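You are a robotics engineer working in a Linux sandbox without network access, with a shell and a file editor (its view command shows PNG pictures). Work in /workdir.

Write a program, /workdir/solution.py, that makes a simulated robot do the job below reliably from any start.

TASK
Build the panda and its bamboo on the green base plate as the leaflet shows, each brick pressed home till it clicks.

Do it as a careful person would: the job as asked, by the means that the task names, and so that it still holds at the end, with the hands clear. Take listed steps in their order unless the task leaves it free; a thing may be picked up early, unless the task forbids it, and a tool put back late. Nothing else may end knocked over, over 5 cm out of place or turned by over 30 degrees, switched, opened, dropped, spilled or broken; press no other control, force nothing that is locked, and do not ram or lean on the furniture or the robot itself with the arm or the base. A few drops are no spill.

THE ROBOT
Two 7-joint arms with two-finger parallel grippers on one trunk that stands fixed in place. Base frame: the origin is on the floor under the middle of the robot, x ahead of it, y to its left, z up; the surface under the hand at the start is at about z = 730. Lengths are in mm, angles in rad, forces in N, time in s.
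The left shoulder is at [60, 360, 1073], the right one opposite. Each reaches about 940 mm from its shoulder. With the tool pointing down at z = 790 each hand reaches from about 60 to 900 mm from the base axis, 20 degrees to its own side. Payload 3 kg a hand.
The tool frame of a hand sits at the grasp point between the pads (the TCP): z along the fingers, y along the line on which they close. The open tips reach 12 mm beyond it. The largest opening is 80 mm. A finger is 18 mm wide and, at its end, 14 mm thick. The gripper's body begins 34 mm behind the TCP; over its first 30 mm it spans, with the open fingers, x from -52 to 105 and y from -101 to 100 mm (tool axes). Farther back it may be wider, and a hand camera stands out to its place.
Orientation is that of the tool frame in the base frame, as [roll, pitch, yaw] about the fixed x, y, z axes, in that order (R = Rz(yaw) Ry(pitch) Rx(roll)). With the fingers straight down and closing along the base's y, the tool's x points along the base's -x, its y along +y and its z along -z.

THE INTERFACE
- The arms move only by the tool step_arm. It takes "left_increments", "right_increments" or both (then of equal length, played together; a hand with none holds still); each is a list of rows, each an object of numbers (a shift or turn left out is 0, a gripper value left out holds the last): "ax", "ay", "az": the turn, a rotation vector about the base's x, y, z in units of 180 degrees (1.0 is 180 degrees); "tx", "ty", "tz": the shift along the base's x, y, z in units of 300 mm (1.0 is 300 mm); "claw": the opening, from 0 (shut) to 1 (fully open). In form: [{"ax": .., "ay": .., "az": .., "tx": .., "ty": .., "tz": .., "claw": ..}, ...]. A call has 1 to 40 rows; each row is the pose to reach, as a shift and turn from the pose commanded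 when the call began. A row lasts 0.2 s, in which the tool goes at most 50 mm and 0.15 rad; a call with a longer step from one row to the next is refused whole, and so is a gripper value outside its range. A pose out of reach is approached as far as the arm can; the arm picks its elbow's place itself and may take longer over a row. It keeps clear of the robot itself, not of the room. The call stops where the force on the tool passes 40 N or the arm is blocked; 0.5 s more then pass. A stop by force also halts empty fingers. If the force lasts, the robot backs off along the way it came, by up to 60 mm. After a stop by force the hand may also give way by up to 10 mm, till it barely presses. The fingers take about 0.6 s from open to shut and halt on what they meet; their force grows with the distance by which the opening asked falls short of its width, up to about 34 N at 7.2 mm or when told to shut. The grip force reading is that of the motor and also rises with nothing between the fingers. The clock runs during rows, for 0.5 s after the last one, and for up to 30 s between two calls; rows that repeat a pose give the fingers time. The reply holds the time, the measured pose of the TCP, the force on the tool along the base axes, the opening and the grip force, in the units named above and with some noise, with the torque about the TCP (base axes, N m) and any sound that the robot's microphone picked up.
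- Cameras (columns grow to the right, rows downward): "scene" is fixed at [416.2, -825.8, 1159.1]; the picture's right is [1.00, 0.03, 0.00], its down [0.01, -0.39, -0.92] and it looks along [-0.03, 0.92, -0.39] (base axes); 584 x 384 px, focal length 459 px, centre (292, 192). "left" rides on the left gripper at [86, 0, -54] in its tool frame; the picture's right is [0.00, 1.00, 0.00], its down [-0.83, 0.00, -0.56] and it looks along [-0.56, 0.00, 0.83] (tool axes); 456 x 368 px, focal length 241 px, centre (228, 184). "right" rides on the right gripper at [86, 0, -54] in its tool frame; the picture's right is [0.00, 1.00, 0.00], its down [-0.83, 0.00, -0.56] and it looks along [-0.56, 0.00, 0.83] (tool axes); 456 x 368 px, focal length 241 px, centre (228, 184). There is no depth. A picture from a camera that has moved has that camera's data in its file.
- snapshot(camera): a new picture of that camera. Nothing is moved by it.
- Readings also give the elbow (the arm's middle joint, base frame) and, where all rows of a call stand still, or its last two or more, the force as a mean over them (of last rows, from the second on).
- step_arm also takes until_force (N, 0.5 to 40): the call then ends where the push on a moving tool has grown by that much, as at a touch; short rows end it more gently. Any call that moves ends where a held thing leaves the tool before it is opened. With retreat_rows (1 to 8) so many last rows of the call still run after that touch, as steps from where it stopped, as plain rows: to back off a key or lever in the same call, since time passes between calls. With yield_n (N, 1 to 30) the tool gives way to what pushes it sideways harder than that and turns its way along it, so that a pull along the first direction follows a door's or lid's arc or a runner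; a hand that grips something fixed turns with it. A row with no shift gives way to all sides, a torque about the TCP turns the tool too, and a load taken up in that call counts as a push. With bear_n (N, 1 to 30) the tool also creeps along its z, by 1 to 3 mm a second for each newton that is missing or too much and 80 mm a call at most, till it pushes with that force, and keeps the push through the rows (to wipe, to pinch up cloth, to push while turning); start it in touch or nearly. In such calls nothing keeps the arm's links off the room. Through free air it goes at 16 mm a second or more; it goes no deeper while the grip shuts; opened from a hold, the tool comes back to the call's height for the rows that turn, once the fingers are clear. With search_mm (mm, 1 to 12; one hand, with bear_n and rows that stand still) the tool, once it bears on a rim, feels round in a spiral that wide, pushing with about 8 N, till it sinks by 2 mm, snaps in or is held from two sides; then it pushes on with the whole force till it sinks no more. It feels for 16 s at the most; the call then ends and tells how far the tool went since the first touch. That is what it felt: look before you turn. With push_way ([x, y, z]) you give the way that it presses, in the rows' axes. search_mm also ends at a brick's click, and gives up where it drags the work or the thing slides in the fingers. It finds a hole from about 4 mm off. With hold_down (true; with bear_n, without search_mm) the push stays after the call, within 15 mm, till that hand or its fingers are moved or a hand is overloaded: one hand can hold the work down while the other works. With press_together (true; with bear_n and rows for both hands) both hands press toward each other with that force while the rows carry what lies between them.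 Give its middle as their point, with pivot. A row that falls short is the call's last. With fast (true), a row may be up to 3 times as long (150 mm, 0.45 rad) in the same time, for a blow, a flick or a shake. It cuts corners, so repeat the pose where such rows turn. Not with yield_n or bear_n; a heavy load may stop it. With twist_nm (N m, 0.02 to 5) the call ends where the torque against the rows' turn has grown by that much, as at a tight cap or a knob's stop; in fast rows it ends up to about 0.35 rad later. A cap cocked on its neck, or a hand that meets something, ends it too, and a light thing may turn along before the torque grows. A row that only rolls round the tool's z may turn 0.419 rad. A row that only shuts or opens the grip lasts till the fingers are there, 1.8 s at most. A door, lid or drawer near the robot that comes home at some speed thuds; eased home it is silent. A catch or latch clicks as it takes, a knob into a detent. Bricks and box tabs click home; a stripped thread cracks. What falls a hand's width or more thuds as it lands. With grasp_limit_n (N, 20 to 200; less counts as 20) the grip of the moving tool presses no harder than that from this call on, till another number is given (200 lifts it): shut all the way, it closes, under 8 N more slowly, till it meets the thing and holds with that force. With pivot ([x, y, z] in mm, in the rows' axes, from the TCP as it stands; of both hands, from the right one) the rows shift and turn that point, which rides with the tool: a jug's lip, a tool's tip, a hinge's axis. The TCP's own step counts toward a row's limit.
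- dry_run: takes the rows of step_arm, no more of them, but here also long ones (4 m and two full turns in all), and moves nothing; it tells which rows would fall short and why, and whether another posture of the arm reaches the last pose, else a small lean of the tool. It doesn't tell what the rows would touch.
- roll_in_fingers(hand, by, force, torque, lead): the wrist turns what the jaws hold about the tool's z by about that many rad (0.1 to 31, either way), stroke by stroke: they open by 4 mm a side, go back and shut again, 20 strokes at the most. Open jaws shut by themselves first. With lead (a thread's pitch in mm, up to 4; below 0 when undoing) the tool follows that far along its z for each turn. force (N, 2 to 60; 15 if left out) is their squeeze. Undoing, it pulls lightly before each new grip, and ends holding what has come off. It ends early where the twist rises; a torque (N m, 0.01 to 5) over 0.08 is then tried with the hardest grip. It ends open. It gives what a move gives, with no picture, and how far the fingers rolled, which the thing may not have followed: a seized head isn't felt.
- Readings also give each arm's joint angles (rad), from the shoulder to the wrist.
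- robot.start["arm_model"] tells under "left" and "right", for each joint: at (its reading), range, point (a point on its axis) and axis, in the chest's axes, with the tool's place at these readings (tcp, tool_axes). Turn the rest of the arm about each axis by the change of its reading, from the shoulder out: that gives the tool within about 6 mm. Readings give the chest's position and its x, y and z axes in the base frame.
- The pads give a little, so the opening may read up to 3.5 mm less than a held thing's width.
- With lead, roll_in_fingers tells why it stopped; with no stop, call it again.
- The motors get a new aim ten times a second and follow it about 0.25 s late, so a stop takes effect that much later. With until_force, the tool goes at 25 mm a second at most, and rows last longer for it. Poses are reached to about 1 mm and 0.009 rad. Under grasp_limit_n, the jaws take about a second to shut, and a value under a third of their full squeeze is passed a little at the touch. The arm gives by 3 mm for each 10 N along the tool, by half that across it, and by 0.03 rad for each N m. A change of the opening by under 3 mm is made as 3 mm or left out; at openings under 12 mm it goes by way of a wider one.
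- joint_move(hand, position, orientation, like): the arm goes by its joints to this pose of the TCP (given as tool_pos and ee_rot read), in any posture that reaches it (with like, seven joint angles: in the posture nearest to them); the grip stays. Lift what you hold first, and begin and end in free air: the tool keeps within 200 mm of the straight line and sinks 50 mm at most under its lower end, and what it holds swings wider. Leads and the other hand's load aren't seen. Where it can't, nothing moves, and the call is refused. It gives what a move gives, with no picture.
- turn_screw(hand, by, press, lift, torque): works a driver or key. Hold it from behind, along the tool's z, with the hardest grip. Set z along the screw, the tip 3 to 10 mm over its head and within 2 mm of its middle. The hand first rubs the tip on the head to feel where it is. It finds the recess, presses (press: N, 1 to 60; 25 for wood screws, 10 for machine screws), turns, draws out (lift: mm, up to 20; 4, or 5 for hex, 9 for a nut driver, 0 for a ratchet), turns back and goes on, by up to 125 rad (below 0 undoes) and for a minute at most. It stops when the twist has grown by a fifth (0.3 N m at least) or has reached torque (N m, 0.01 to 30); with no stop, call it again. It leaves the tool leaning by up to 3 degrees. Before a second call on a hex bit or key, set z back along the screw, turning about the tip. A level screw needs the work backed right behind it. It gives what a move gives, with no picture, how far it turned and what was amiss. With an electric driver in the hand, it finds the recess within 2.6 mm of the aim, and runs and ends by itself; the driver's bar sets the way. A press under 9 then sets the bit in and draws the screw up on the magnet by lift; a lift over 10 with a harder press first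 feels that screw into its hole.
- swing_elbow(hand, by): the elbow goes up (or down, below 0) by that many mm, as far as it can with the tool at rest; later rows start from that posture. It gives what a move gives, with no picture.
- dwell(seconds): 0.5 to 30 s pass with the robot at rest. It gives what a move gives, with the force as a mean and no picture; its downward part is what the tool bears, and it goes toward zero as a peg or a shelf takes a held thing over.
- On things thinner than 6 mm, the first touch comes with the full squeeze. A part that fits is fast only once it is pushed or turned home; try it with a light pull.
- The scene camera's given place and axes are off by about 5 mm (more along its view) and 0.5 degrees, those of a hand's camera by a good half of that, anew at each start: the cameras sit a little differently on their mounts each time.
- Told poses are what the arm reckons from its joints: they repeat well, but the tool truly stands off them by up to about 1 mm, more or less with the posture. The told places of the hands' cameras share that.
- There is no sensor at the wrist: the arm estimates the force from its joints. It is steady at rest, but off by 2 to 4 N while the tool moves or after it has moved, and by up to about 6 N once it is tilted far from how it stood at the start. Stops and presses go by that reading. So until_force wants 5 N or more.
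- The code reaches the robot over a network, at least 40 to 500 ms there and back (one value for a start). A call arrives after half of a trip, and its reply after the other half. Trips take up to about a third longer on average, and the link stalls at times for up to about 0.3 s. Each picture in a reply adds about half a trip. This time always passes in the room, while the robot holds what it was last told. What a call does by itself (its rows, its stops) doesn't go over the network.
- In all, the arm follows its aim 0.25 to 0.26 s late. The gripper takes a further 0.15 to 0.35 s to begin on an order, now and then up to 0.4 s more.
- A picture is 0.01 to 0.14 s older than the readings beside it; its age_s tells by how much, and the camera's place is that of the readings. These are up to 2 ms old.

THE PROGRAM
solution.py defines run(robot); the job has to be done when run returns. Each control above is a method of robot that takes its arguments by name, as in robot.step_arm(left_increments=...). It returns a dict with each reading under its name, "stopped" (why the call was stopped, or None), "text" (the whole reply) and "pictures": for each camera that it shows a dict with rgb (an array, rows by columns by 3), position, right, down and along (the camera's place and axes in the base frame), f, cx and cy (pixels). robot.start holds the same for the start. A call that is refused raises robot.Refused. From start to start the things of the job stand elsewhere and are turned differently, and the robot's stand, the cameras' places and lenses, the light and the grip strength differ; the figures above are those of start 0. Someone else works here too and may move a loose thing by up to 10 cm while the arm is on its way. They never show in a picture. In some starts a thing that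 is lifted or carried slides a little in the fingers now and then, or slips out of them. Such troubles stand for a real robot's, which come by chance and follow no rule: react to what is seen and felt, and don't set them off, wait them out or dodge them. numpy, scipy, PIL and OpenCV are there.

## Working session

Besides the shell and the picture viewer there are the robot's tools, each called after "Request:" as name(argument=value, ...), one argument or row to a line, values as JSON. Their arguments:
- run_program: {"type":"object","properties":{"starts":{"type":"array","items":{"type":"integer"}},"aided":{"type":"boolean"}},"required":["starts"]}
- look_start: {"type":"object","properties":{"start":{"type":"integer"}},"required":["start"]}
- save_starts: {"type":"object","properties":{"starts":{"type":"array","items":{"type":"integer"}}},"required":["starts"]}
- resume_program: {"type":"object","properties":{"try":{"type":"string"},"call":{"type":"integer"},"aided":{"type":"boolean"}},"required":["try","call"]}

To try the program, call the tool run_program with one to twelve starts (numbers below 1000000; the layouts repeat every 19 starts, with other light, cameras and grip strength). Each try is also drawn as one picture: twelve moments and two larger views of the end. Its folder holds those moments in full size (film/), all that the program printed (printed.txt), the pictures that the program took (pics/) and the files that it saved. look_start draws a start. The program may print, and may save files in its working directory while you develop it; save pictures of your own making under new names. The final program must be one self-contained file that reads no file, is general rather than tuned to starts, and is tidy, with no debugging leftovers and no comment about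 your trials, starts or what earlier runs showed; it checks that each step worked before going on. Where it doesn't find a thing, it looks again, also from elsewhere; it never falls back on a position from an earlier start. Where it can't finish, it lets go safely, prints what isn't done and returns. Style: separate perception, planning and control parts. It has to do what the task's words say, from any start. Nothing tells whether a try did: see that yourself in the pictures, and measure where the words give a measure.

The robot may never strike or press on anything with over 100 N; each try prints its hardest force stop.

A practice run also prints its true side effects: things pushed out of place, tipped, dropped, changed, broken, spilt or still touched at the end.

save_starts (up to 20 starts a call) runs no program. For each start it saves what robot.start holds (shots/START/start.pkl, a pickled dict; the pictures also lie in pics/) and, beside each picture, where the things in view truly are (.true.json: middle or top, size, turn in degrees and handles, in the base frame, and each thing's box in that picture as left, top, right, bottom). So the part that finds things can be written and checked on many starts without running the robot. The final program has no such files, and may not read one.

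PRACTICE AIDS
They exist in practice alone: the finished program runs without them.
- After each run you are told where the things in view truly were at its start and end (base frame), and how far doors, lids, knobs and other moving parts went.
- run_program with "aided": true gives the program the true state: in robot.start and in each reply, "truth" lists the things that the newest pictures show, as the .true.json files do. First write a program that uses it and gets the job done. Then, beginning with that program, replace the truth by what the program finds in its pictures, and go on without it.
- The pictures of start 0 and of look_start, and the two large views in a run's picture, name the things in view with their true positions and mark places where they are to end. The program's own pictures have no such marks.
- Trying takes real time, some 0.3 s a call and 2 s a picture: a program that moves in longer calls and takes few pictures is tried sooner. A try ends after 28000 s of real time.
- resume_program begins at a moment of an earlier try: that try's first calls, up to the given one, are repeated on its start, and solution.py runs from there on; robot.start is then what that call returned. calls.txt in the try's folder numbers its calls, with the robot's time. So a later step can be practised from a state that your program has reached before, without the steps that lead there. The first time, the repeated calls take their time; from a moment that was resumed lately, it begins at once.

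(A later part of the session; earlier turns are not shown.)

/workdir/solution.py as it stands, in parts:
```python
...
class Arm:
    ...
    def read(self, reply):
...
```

```bash
cd /workdir && cat src/o_builder.py
```

```text
# ======================================================================================
# Control: handling the bricks
# ======================================================================================

LOOK_HEIGHT = 45.0          # of the hand over its grip, for the close look
PAD_GIVE = 1.5              # by which the opening may read under the width of a brick that is held square
RELEASE_RISE = 25.0         # takes the fingers clear of a brick that they have let go
NEIGHBOUR_GAP = 2.5         # kept to the bricks beside a seat on the way down
NEIGHBOUR_PUSH = 0.5        # then they serve as a guide
HOME_HEIGHT = 1.3           # heights of a brick over its seat: what counts as home,
ENGAGED_HEIGHT = 2.0        # and up to which it surely has the studs in it
STUD_FORCE = 2.3            # that it takes to push one stud in
GRIP_HOLDS = 27.0           # under a harder push a brick slides in the fingers
LIGHTEST_PRESS, HARDEST_PRESS = 18.0, 30.0
UPRIGHT_WITHIN = 1.2        # how far the panda's top may seem to stand off its place
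ROCK_ANGLE = 0.018
SEARCH_OFFSETS = ((0, 0), (-1, 0), (1, 0), (0, 1), (0, -1), (-2, 0), (2, 0))    # along the hand's x and y


class Builder(Scout):
    def __init__(self, robot):
        super().__init__(robot)
        self.mislaid = None                 # the kind of a brick that is out of the stock, and where it was last
        self.upset = False                  # by a setback that is yet to be made good
        self.leaning = False                # the panda, when it was last looked at
        self.lean_allowed = UPRIGHT_WITHIN + 0.3    # before a brick is set on it; grows, lest a false reading halt the job
        self.tried = []                     # picks that have been begun and haven't ended with a brick in the fingers
        self.fruitless = 0                  # moves in a row that haven't got a brick free
        self.counted = self.debt = 0        # seated bricks and clicks owed, when the list of sounds was begun

    # ---- Taking a brick and putting it down --------------------------------------------

    def first_in_reach(self, moves, most):
        moves = (move for move in moves if not any(is_near(move.pick, pick) for pick in self.tried[:-1]))
        for move in islice(unlike(moves, same_move), most):
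            if self.can_reach(move.arm, *(goal for goal in (move.pick, move.place) if goal is not None)):
                return move
        return None

    def any_move_with(self, bricks):
        """A move that takes one of these bricks, wherever to."""
        for daring, brick in product((False, True), bricks):
            for arms, most in ((self.arms, 6), (self.arms[:1], 30), (self.arms[1:], 30)):
                move = self.first_in_reach(loose_moves(self.scene, brick, arms, daring), most)
                if move:
                    return move
        return None

    def choose_move(self, seat):
        """The next move towards filling the seat: right or clear away a brick, take one straight to the seat, or shift one."""
        scene, arms = self.scene, self.arms
        scene.sort_out()
        for brick in scene.loose:
            move = brick.tumbled and (self.first_in_reach(rolling_moves(scene, brick, arms), 6) or self.any_move_with([brick]))
            if move:
                return move
        move = self.any_move_with(soon_shut_in(scene, arms))
        if move:
            return move
        bricks = sorted((brick for brick in scene.loose if brick.kind == seat.kind and not brick.spare and not brick.tumbled),
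                        key=lambda brick: np.linalg.norm(brick.pose[:2, 3] - scene.plate[:2, 3]))
        for brick in bricks:
            move = self.first_in_reach(direct_moves(scene, seat, brick, arms), 6)
            if move:
                return move
        move = bricks and self.any_move_with(in_the_way(scene, seat) + bricks)
        if move:
            return move
        shut_in = next((brick for brick in bricks + scene.loose if brick.kind == seat.kind and not brick.spare), None)
        scene.loose = [brick for brick in scene.loose if brick is not shut_in]
        self.mislaid, self.tried = (seat.kind, middle_of(seat.kind, shut_in.pose if shut_in else scene.plate)), []
        return None

    def approach(self, move, seat):
        """Brings the hand over the brick for a close look. Gives the move as that corrects it, or None if it needs a new plan."""
        scene, arm, old = self.scene, move.arm, move.brick
        self.tried.append(move.pick)
        self.go(arm, raised(move.pick, LOOK_HEIGHT), move.opening)
        if old.tumbled:
            return move
        view = arm.look()
        sighting = identify_loose(view, colour_maps(view, arm.tint), scene.table, old)
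        scene.loose.remove(old)
        if sighting is None:
            self.mislaid = old.kind, old.pose[:3, 3]
            return None
        brick = LooseBrick([sighting])
        scene.loose.append(brick)
        if brick.kind != old.kind:
            return None
        if move.place is None:
            daring = not Room(scene, brick).admits(move.pick, move.width, move.opening)
            moves = loose_moves(scene, brick, [arm], daring)
        else:
            moves = direct_moves(scene, seat, brick, [arm])
        for new in islice(moves, 60):
            change = difference(new.pick, move.pick)
            if np.linalg.norm(change[:3]) < 14 and np.linalg.norm(change[3:]) < 0.3:
                return new
        return None

    def pick(self, move):
        arm, brick = move.arm, move.brick
        self.scene.loose.remove(brick)
        self.mislaid = brick.kind, brick.pose[:3, 3]
        touched = arm.feel_along([raised(move.pick, 26), move.pick], 5, 7, move.opening)
        if touched and arm.tool[2, 3] > move.pick[2, 3] + 2:
            raise Setback("a finger met something on its way down")
        arm.set_fingers(0)
        for _ in range(3):                  # a thin plate that is caught cocked sinks into the pads, and may cling to them
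            if is_thin(brick.kind) and PAD_GIVE < move.width - arm.opening < 4.5:
                arm.set_fingers(move.opening)
                arm.set_fingers(0)
        if not move.width - 4.5 - 3 * brick.tumbled < arm.opening < move.opening - 2 * PICK_GAP + 2:
            raise Setback("the fingers missed the brick")
        arm.kind, arm.held = brick.kind, inverse(arm.tool) @ brick.pose
        if arm.opening < move.width + 1:    # else it is caught askew, by its corners
            arm.held = squared_in_fingers(arm.kind, arm.held)
        self.tried = []

    def check_held(self, arm):
        """Looks at the brick in the fingers. Gives the view."""
        if arm.opening < PITCH - 4:
            arm.kind = arm.held = None
            raise Setback("the brick slipped out of the fingers")
        view = arm.look()
        arm.held = inverse(arm.tool) @ locate_held(view, arm.kind, arm.held).pose
        if is_thin(arm.kind):
            arm.held = squared_in_fingers(arm.kind, arm.held)
        return view

    def put_down(self, arm, up):
        """Lays the held brick on a free part of the mat, with this direction of it up."""
        scene, kind = self.scene, arm.kind
        over_spot, exact = laying(kind, arm.held, round(arm.opening), up)
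        tools = islice(unlike(put_downs(scene, arm, over_spot, self.arms), same_posture), 30)
        tool = next((tool for tool in tools if self.can_reach(arm, tool)), None)
        if tool is None:
            raise Setback("there is no room to put the brick down")
        self.go(arm, raised(tool, 20))
        arm.feel_along([raised(tool, -5 if exact else -1)], 3, 5)
        laid = arm.tool @ arm.held
        self.mislaid = kind, laid[:3, 3]
        self.release(arm)
        if exact and up[2] > 0.9:
            scene.loose.append(LooseBrick([Sighting(kind, flat_pose(*laid[:2, 3], scene.level, yaw_of(laid)), SURE)]))
            scene.loose[-1].shifted = True
            self.mislaid = None

    def move_build(self, place):
        """Frees a brick that is lodged at this place, by moving the build. The fingers take that as deep as they get."""
        ways = islice(build_paths(self.scene, place, self.arms), 12)
        arm, path = next(((arm, path) for arm, path in ways if self.can_reach(arm, *path[::2])), (None, None))
        if arm is None:
            return
        self.fruitless, pick, opening = 0, path[0], 2 * (PITCH + PICK_GAP)
        self.go(arm, raised(pick, LOOK_HEIGHT), opening)
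        short = arm.tool[2, 3] - pick[2, 3] + 2 if arm.feel_along([pick], 5, 7) else 0
        arm.play([raised(pick, short)])
        arm.set_fingers(0)
        if short < BRICK_HEIGHT + 4 and abs(arm.opening - 2 * PITCH) < 4:
            for tool in path[1:]:
                arm.feel_along([tool @ pose(-short * UP)], 5, 7 if tool is path[-1] else 15)
            self.scene.set_plate(arm.tool @ inverse(pick) @ self.scene.plate)
        arm.set_fingers(opening)
        arm.rise(LOOK_HEIGHT)

    def release(self, arm):
        arm.kind = arm.held = None
        arm.set_fingers(min(arm.opening + 2 * RELEASE_GAP + 1, FULL_OPENING))
        arm.rise(RELEASE_RISE)

    # ---- Seating a brick ---------------------------------------------------------------

    def clicks_owed(self):
        """How many seated bricks haven't clicked, or have come loose again with a pop. Below 0 once the held one clicks."""
        return self.debt + len(self.scene.seats) - self.counted + self.sounds.count("pop") - self.sounds.count("click")

    def clicked_last(self):
        return self.sounds[-1:] == ["click"]

    def settle(self):
        """Begins a new list of sounds. Joints that popped one by one may have shut with a single click."""
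        self.debt = int(np.clip(self.clicks_owed(), 0, self.debt + (not self.clicked_last())))
        self.counted = len(self.scene.seats)
        self.sounds.clear()

    def sight_seat(self, arm, seat, hover):
        """Brings the held brick to this offset from its seat and looks at both. Gives the seat's pose; None if out of reach."""
        scene = self.scene
        for _ in range(4):
            ways = seat_ways(scene, seat, arm)
            tools = [pose(hover) @ scene.plate @ local @ inverse(arm.held) for local in ways]
            index = next((i for i, tool in enumerate(tools) if is_near(tool, arm.tool)
                          or self.can_reach(arm, pose(-hover) @ tool)), None)
            if index is None:
                return None
            if not is_near(tools[index], arm.tool):
                self.go(arm, tools[index])
            view = self.check_held(arm)
            fit = locate_build(view, scene.seats, scene.plate, arm.hidden_with_load(view))
            if fit is None:
                self.find_build(arm)
                continue
            scene.set_plate(fit.pose)
            if seat in PANDA_BODY:
                lean = panda_lean(view, scene.seats, fit.pose, arm.hidden_with_load(view))
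                self.leaning = np.linalg.norm(lean) > self.lean_allowed
            if any(local is ways[index] for local in seat_ways(scene, seat, arm)):
                return fit.pose @ ways[index]
        return None

    def lower_onto(self, arm, home, away):
        """Brings the held brick down to just over the studs, and steers out the arm's own error.

        Tells whether the way down was free.
        """
        aside, tool = (pose(away * gap) @ home @ inverse(arm.held) for gap in (NEIGHBOUR_GAP, -NEIGHBOUR_PUSH))
        if arm.feel_along([raised(aside, arm.tool[2, 3] - tool[2, 3] - 4), raised(aside, 12), raised(tool, 9)], 5, 7):
            return False
        for height in (8, 7, 6):
            steps = arm.trim_steps(raised(tool, height))
            if not np.delete(steps, 2).any():
                break
            arm.play([nudged(arm.aim, steps)])
        return True

    def press_held(self, arm, seat, home):
        """Presses the held brick straight towards its home pose, and ends resting lightly on it.

        If a large brick doesn't sink, rocking eases it onto the studs.
        """
        needed, give = STUD_FORCE * studs_under(seat), arm.give(home) + slant_of(self.scene, seat, home)
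        touch, force = raised(arm.aim, 2 - arm.height_over(home)), np.clip(needed + 10, 16, GRIP_HOLDS)
        arm.feel_along([touch, pose((force + 10) * give) @ touch], 1.6, force)
        for corner in ((1, 1), (-1, -1), (1, -1), (-1, 1)):
            height = arm.height_over(home)
            if self.clicks_owed() < 0 or height < HOME_HEIGHT or needed < GRIP_HOLDS / 2:
                break
            rocked = home @ pose(rotation=turn(ROCK_ANGLE * np.array([*corner, 0]))) @ inverse(home)
            arm.feel_along([pose((force - 3) * give) @ raised(rocked @ touch, height - 2)], 2.5, 35)
        if arm.load(give) > 4:
            arm.play([pose((2 - arm.load(give)) * give) @ arm.aim] * 2)

    def takes_build_along(self, arm):
        """Lifts the held brick a little and looks if the build comes with it. If so, sets it back."""
        scene, before = self.scene, arm.tool
        arm.play([raised(arm.aim, 8 + before[2, 3] - arm.aim[2, 3])] * 2)
        view = arm.look()
        carried = arm.tool @ inverse(before) @ scene.plate
        if not hangs(view, scene.seats, scene.plate, carried, (arm.tool @ arm.held)[:3, 3], arm.hidden_with_load(view)):
            return False
        arm.feel_along([raised(arm.aim, -11)], 2, 8)
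        return True

    def is_engaged(self, arm, home):
        """Whether the pressed brick has the studs in it."""
        if self.clicks_owed() < 0:
            return True
        self.check_held(arm)
        return -3 < arm.height_over(home) < ENGAGED_HEIGHT or self.takes_build_along(arm)

    def pressing_spots(self, arm, seat):
        """Poses in which this hand's fingertips can press on a seated brick; none if it is covered or out of reach."""
        return next((tools for tools in islice(pressing_ways(self.scene, seat, arm), 4)
                     if same_posture(tools[0], arm.tool) or self.can_reach(arm, *tools)), ())

    def press_with_fingertips(self, arm, seat, extra):
        """Presses on a seated brick spot by spot, till it is down and no click is owed. Gives its height over the seat."""
        force, height = min(max(STUD_FORCE * studs_under(seat) + 8, LIGHTEST_PRESS) + extra, HARDEST_PRESS), None
        for tool in self.pressing_spots(arm, seat):
            self.go(arm, raised(tool, 10), 0)
            height = arm.knead(tool, arm.give(tool) + slant_of(self.scene, seat, tool), force)
            if self.clicks_owed() <= 0 and height < HOME_HEIGHT:
                break
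        return height

    def leave_seated(self, arm):
        """Lets go of a brick on the build. Should it cling to the fingers, they meet it as they shut, and set it back."""
        for _ in range(3):
            self.release(arm)
            arm.set_fingers(0)
            if arm.opening < PITCH / 2:
                return
            arm.feel_along([raised(arm.aim, -RELEASE_RISE - 2)], 3, 5)
        raise Setback("the brick clings to the fingers")

    def press_home(self, arm, seat, home):
        """Lets go of a brick that is on its studs. Unless it has clicked and is down, the fingertips press it home."""
        scene, height = self.scene, arm.height_over(home)
        scene.seats += (seat,)
        self.mislaid = None
        self.leave_seated(arm)
        for extra in (0, 6):
            if height > HOME_HEIGHT or (self.clicks_owed() > 0 and not (extra and self.clicked_last())):
                felt = self.press_with_fingertips(arm, seat, extra)
                height = height if felt is None else felt
        if height > ENGAGED_HEIGHT + 1.4 or (self.clicks_owed() > 0 and not -3 < height < ENGAGED_HEIGHT + 0.6):
            scene.seats, self.mislaid = scene.seats[:-1], (seat.kind, home[:3, 3])
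            raise Setback("the brick didn't go onto its studs")

    def press_upright(self, lean):
        """Presses on the raised side of the leaning panda, and takes its top back towards its place."""
        scene, shift = self.scene, -lean * min(1, 5 / np.linalg.norm(lean))
        body = [seat for seat in scene.seats if seat in PANDA_BODY]
        body.sort(key=lambda seat: (scene.plate @ seat_pose(seat))[:3, 3] @ unit(lean) - 8 * seat.layer)
        for seat, arm in product(body, sorted(self.arms, key=lambda arm: arm.parked)):
            for tool in self.pressing_spots(arm, seat)[:1]:
                self.go(arm, pose(lean) @ raised(tool, 12), 0)
                arm.knead(pose(lean) @ tool, arm.give(tool) + unit(shift) / 30, LIGHTEST_PRESS + 2, shift)
                return

    def straighten(self):
        """Looks whether the panda leans, and presses it upright for as long as that helps."""
        before = np.inf
        for _ in range(6):
            lean = self.sight_lean()
            self.leaning = np.linalg.norm(lean) > UPRIGHT_WITHIN
            if not self.leaning or np.linalg.norm(lean) > before - 0.3:
                return
            self.press_upright(lean)
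            before = np.linalg.norm(lean)

    def mend(self, extra):
        """Sets the panda upright, then presses on the bricks that lie open, the latest first, till no click is owed."""
        if PANDA_BODY[1] in self.scene.seats:
            self.straighten()
        for seat in reversed(self.scene.seats):
            for arm in sorted(self.arms, key=lambda arm: arm.parked):
                if self.clicks_owed() <= 0 or self.press_with_fingertips(arm, seat, extra) is not None:
                    break
        self.settle()

    def seat_held(self, arm, seat):
        """Tells whether the held brick went onto its seat. If not, it is still held."""
        away, rise = neighbour_side(self.scene, seat)
        hover = away * NEIGHBOUR_GAP + (0, 0, max(22, rise + 8))
        self.settle()
        for offset in SEARCH_OFFSETS:
            home = self.sight_seat(arm, seat, hover)
            if home is None or self.leaning:
                break
            if self.lower_onto(arm, pose(flat_pose(0, 0, 0, yaw_of(arm.tool))[:3, :2] @ (offset - arm.bias)) @ home, away):
                self.press_held(arm, seat, home)
                if self.is_engaged(arm, home):
                    arm.bias = np.clip(arm.bias - np.multiply(offset, 0.45), -0.9, 0.9)
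                    self.press_home(arm, seat, home)
                    return True
            arm.rise(hover[2] - arm.height_over(home) + arm.tool[2, 3] - arm.aim[2, 3])
        return False

    # ---- The job -----------------------------------------------------------------------

    def advance(self, seat):
        """One move towards filling the seat."""
        self.fruitless += 1
        if self.leaning:
            self.straighten()
            self.leaning, self.lean_allowed = False, self.lean_allowed + 0.5
        if self.mislaid:
            (kind, near), self.mislaid = self.mislaid, None
            if self.fruitless > 3:
                self.move_build(near)
            self.hunt(kind, near)
        move = self.choose_move(seat)
        move = move and self.approach(move, seat)
        if not move:
            return
        arm, brick, home = move.arm, move.brick, self.scene.plate @ seat_pose(seat)
        is_in_place = (brick.kind == seat.kind and tilt_of(brick.pose) < 0.2
                       and np.linalg.norm((brick.pose - home)[:3, 3] / (PITCH + 6, PITCH + 6, 6)) < 1)
        self.pick(move)
        if is_perched(self.scene, brick) and not is_in_place and self.takes_build_along(arm):
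            self.release(arm)
            raise Setback("the build came along with the brick")
        self.fruitless = 0
        if is_in_place and self.is_engaged(arm, home):
            self.press_home(arm, seat, home)
        elif move.place is None or not self.seat_held(arm, seat):
            self.put_down(arm, move.up)

    def recover(self):
        """After a setback, gets the working hand empty and into free air."""
        for arm in self.arms:
            if arm.kind:
                arm.rise(30)
                if arm.was_stopped:
                    self.find_build(arm)
                self.put_down(arm, upper_face(arm.tool @ arm.held))
            elif not arm.parked:
                if self.mislaid:
                    self.mislaid = self.mislaid[0], arm.tool[:3, 3]
                self.release(arm)
                if arm.was_stopped:
                    self.find_build(arm)
            arm.was_stopped = False
        self.upset = False

    def attempt(self, action, *arguments):
        """Does a part of the job. A setback in it is made good before the next."""
        try:
            if self.upset:
                self.recover()
            action(*arguments)
        except self.setbacks as setback:
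            print(f"Setback: {setback}.")
            self.upset = True

    def fill(self, seat):
        for _ in range(25):
            self.attempt(self.advance, seat)
            if seat in self.scene.seats:
                return
        raise Setback(f"the {seat.kind.name} of step {seat.step} couldn't be fitted")

    def build(self):
        self.explore()
        for seat in LEAFLET:
            self.fill(seat)
            if self.clicks_owed() > 0 or seat is LEAFLET[-1]:
                self.attempt(self.mend, 0)
        for _ in range(2):
            if self.clicks_owed() > 0 or self.upset:
                self.attempt(self.mend, 6)

    def withdraw(self):
        """Lays down what a hand still holds, and takes both hands away from the work."""
        for arm in sorted(self.arms, key=lambda arm: arm.parked):
            if arm.kind:
                with suppress(*self.setbacks):
                    self.recover()
            if arm.kind:
                with suppress(*self.setbacks):
                    arm.feel_along([raised(arm.aim, -min(190, arm.height_over(self.scene.plate) + 10))], 5, 5)
                    self.release(arm)
            with suppress(*self.setbacks):
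                self.park(arm)


def run(robot):
    builder = Builder(robot)
    try:
        builder.build()
    except Exception as trouble:
        print(f"Giving up: {trouble}.")
    builder.withdraw()
    for seat in LEAFLET[len(builder.scene.seats):]:
        print(f"Not done: the {seat.kind.name} of step {seat.step}.")
    if builder.clicks_owed() > 0:
        print(f"Not done: the click of {builder.clicks_owed()} of the bricks that are in place.")
    if builder.leaning:
        print("Not done: the panda leans.")
```

```bash
cd /workdir && grep -n -i -E "start [0-9]|trial|earlier run|debug|truth|TODO|imwrite|open\(|pickle|print\(" solution.py; grep -n "#" solution.py | grep -v "=====" | cut -c1-190 | sed -n 1,120p; python3 -c "import ast;ast.parse(open('solution.py').read())"
```

```text
779:        trial, plate = unpack(values)
780:        rows = [weight @ difference(tool @ trial @ local, plate) for tool, local, weight in seen]
1409:        trial, total = copy(scene), 0.0
1410:        trial.plate, trial.loose = plate, []
1412:            trial.seats = LEAFLET[:index]
1413:            grips = seat_grips(trial, seat)
2505:            print(f"Setback: {setback}.")
2544:        print(f"Giving up: {trouble}.")
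2547:        print(f"Not done: the {seat.kind.name} of step {seat.step}.")
2549:        print(f"Not done: the click of {builder.clicks_owed()} of the bricks that are in place.")
2551:        print("Not done: the panda leans.")
21:# The bricks and the leaflet
27:PLAY = 0.1                  # a brick's side stands this far inside its grid cell
32:# A kind's own frame: origin in the middle of its underside, x along its length, z up.
47:# A box with studs, square to the axes of the body that it belongs to.
51:# A brick's place in the leaflet: its first stud from the plate's left and from its front, its layer,
52:# and whether its length runs from front to back.
66:PANDA_BODY = tuple(seat for seat in LEAFLET if seat.row == 3 and seat.layer > 0)     # the narrow stack over the legs
110:# Geometry
205:# Perception: pictures and edge models
208:BLACK_INSET = 0.22          # in a picture, the light round a black brick eats this far into it
513:# Perception: colours, and finding loose bricks
664:# Perception: the table, and the cameras' mounts
730:        # What the views can't bound is taken to rise no more steeply than the leaflet on its stand.
788:# Perception: close looks at a loose brick, a held brick and the build
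792:SURE = 3.0                  # the quality of a sighting from close by
937:# Perception: a brick that lies anyhow
971:# Perception: what is known of the scene
981:        self.spare = False      # the leaflet has no use for it, so it may not be what it seems
982:        self.shifted = False    # it lies where a hand has put it
1115:# Planning: the hand's shape, the room round it, and paths
1119:TIP_REACH = 12.0            # of the fingertips beyond the TCP
1120:FINGER_LENGTH = 34.0        # from the TCP back to the gripper's body
1123:WRIST_DISTANCE = 210.0      # from the TCP back to the wrist's joints
1124:FREE_RADIUS = 330.0         # nearer to its shoulder, a hand can't take every orientation
1128:WIDE_CLEARANCE = 45.0       # also clears a brick that has fallen onto the build
1132:    box_surface((-32, -101, -107), (32, 101, -FINGER_LENGTH), 12),     # the gripper
1133:    box_surface((-54, -45, -93), (-32, 45, -52), 12),                  # its connector box
1134:    box_surface((32, -24, -110), (110, 24, -36), 12),                  # the camera on its bracket
1135:    box_surface((-50, -50, -300), (50, 50, -107), 20),                 # the wrist
1180:        self.daring = daring                # leaves out the things beside the mat, whose heights are upper bounds
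1181:        self.cruising_level = scene.level + BRICK_HEIGHT + STUD_HEIGHT + 3    # clears bricks that aren't known of
1247:    tipped_back = tool[:2, 2] @ unit(wrist[:2])         # this brings the forearm down to the table
1250:    across = -arm.sign * tool[1, 3]                     # towards the other shoulder
1306:# Planning: grips
1309:PICK_GAP = 5.5              # between each open finger and the brick to be picked
1312:BUILD_SHIFT = 42.0          # frees a brick that lies against the build
1313:BUILD_LIFT = 32.0           # takes the base plate over the loose bricks
1314:CHANGE_OF_ARM = 0.3         # costs are in units of about 8 s
1316:# tool: the hand's pose in the brick's frame; width: of the brick between the fingers.
1318:# A brick is taken with the hand at pick, its fingers open this far. It goes to its seat with the hand at place,
1319:# or else is put down so that the direction up (in its own frame) points up.
1383:    end = (seat.kind.length - 2) * PITCH / 4       # a push farther out would lever the other end up
1539:                up = unit(up + 0.7 * UP)        # a plate doesn't stay on its edge: it has to fall the right way
1695:# Control: one arm with its camera
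1698:ARM_STIFFNESS = 1230.0      # N for each rad that the aim lies under the hand, as seen from the shoulder
1699:OUTWARD_STRAY = 0.27        # mm for each mm that the arm gives
1715:        self.height_error = 0.0             # of this arm's readings against the other's
1717:        self.aim = self.tool                # the pose commanded last
1721:        self.tint = None                    # of the mat, in this camera
1722:        self.kind = self.held = None        # the brick in the fingers, and its pose in the tool frame
1723:        self.bias = np.zeros(2)             # by which this hand has been missing the studs, along its x and y
1725:        self.was_stopped = False            # by something that wasn't expected in its way
1750:            if last @ step < -1:            # past half a turn, the turn is counted on
1833:        self.aim = pose(-self.load(give) * give) @ self.aim         # as far as it crept while bearing
1870:# Control: moving about and looking
1875:# Twists and leans of the hand for looking at a point. The last ones serve close to the shoulder.
1927:    # ---- Getting to know the scene -----------------------------------------------------
2003:    # ---- Finding things again ----------------------------------------------------------
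2101:# Control: handling the bricks
2104:LOOK_HEIGHT = 45.0          # of the hand over its grip, for the close look
2105:PAD_GIVE = 1.5              # by which the opening may read under the width of a brick that is held square
2106:RELEASE_RISE = 25.0         # takes the fingers clear of a brick that they have let go
2107:NEIGHBOUR_GAP = 2.5         # kept to the bricks beside a seat on the way down
2108:NEIGHBOUR_PUSH = 0.5        # then they serve as a guide
2109:HOME_HEIGHT = 1.3           # heights of a brick over its seat: what counts as home,
2110:ENGAGED_HEIGHT = 2.0        # and up to which it surely has the studs in it
2111:STUD_FORCE = 2.3            # that it takes to push one stud in
2112:GRIP_HOLDS = 27.0           # under a harder push a brick slides in the fingers
2114:UPRIGHT_WITHIN = 1.2        # how far the panda's top may seem to stand off its place
2116:SEARCH_OFFSETS = ((0, 0), (-1, 0), (1, 0), (0, 1), (0, -1), (-2, 0), (2, 0))    # along the hand's x and y
2122:        self.mislaid = None                 # the kind of a brick that is out of the stock, and where it was last
2123:        self.upset = False                  # by a setback that is yet to be made good
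2124:        self.leaning = False                # the panda, when it was last looked at
2125:        self.lean_allowed = UPRIGHT_WITHIN + 0.3    # before a brick is set on it; grows, lest a false reading halt the job
2126:        self.tried = []                     # picks that have been begun and haven't ended with a brick in the fingers
2127:        self.fruitless = 0                  # moves in a row that haven't got a brick free
2128:        self.counted = self.debt = 0        # seated bricks and clicks owed, when the list of sounds was begun
2130:    # ---- Taking a brick and putting it down --------------------------------------------
2209:        for _ in range(3):                  # a thin plate that is caught cocked sinks into the pads, and may cling to them
2216:        if arm.opening < move.width + 1:    # else it is caught askew, by its corners
2272:    # ---- Seating a brick ---------------------------------------------------------------
2451:    # ---- The job -----------------------------------------------------------------------
```

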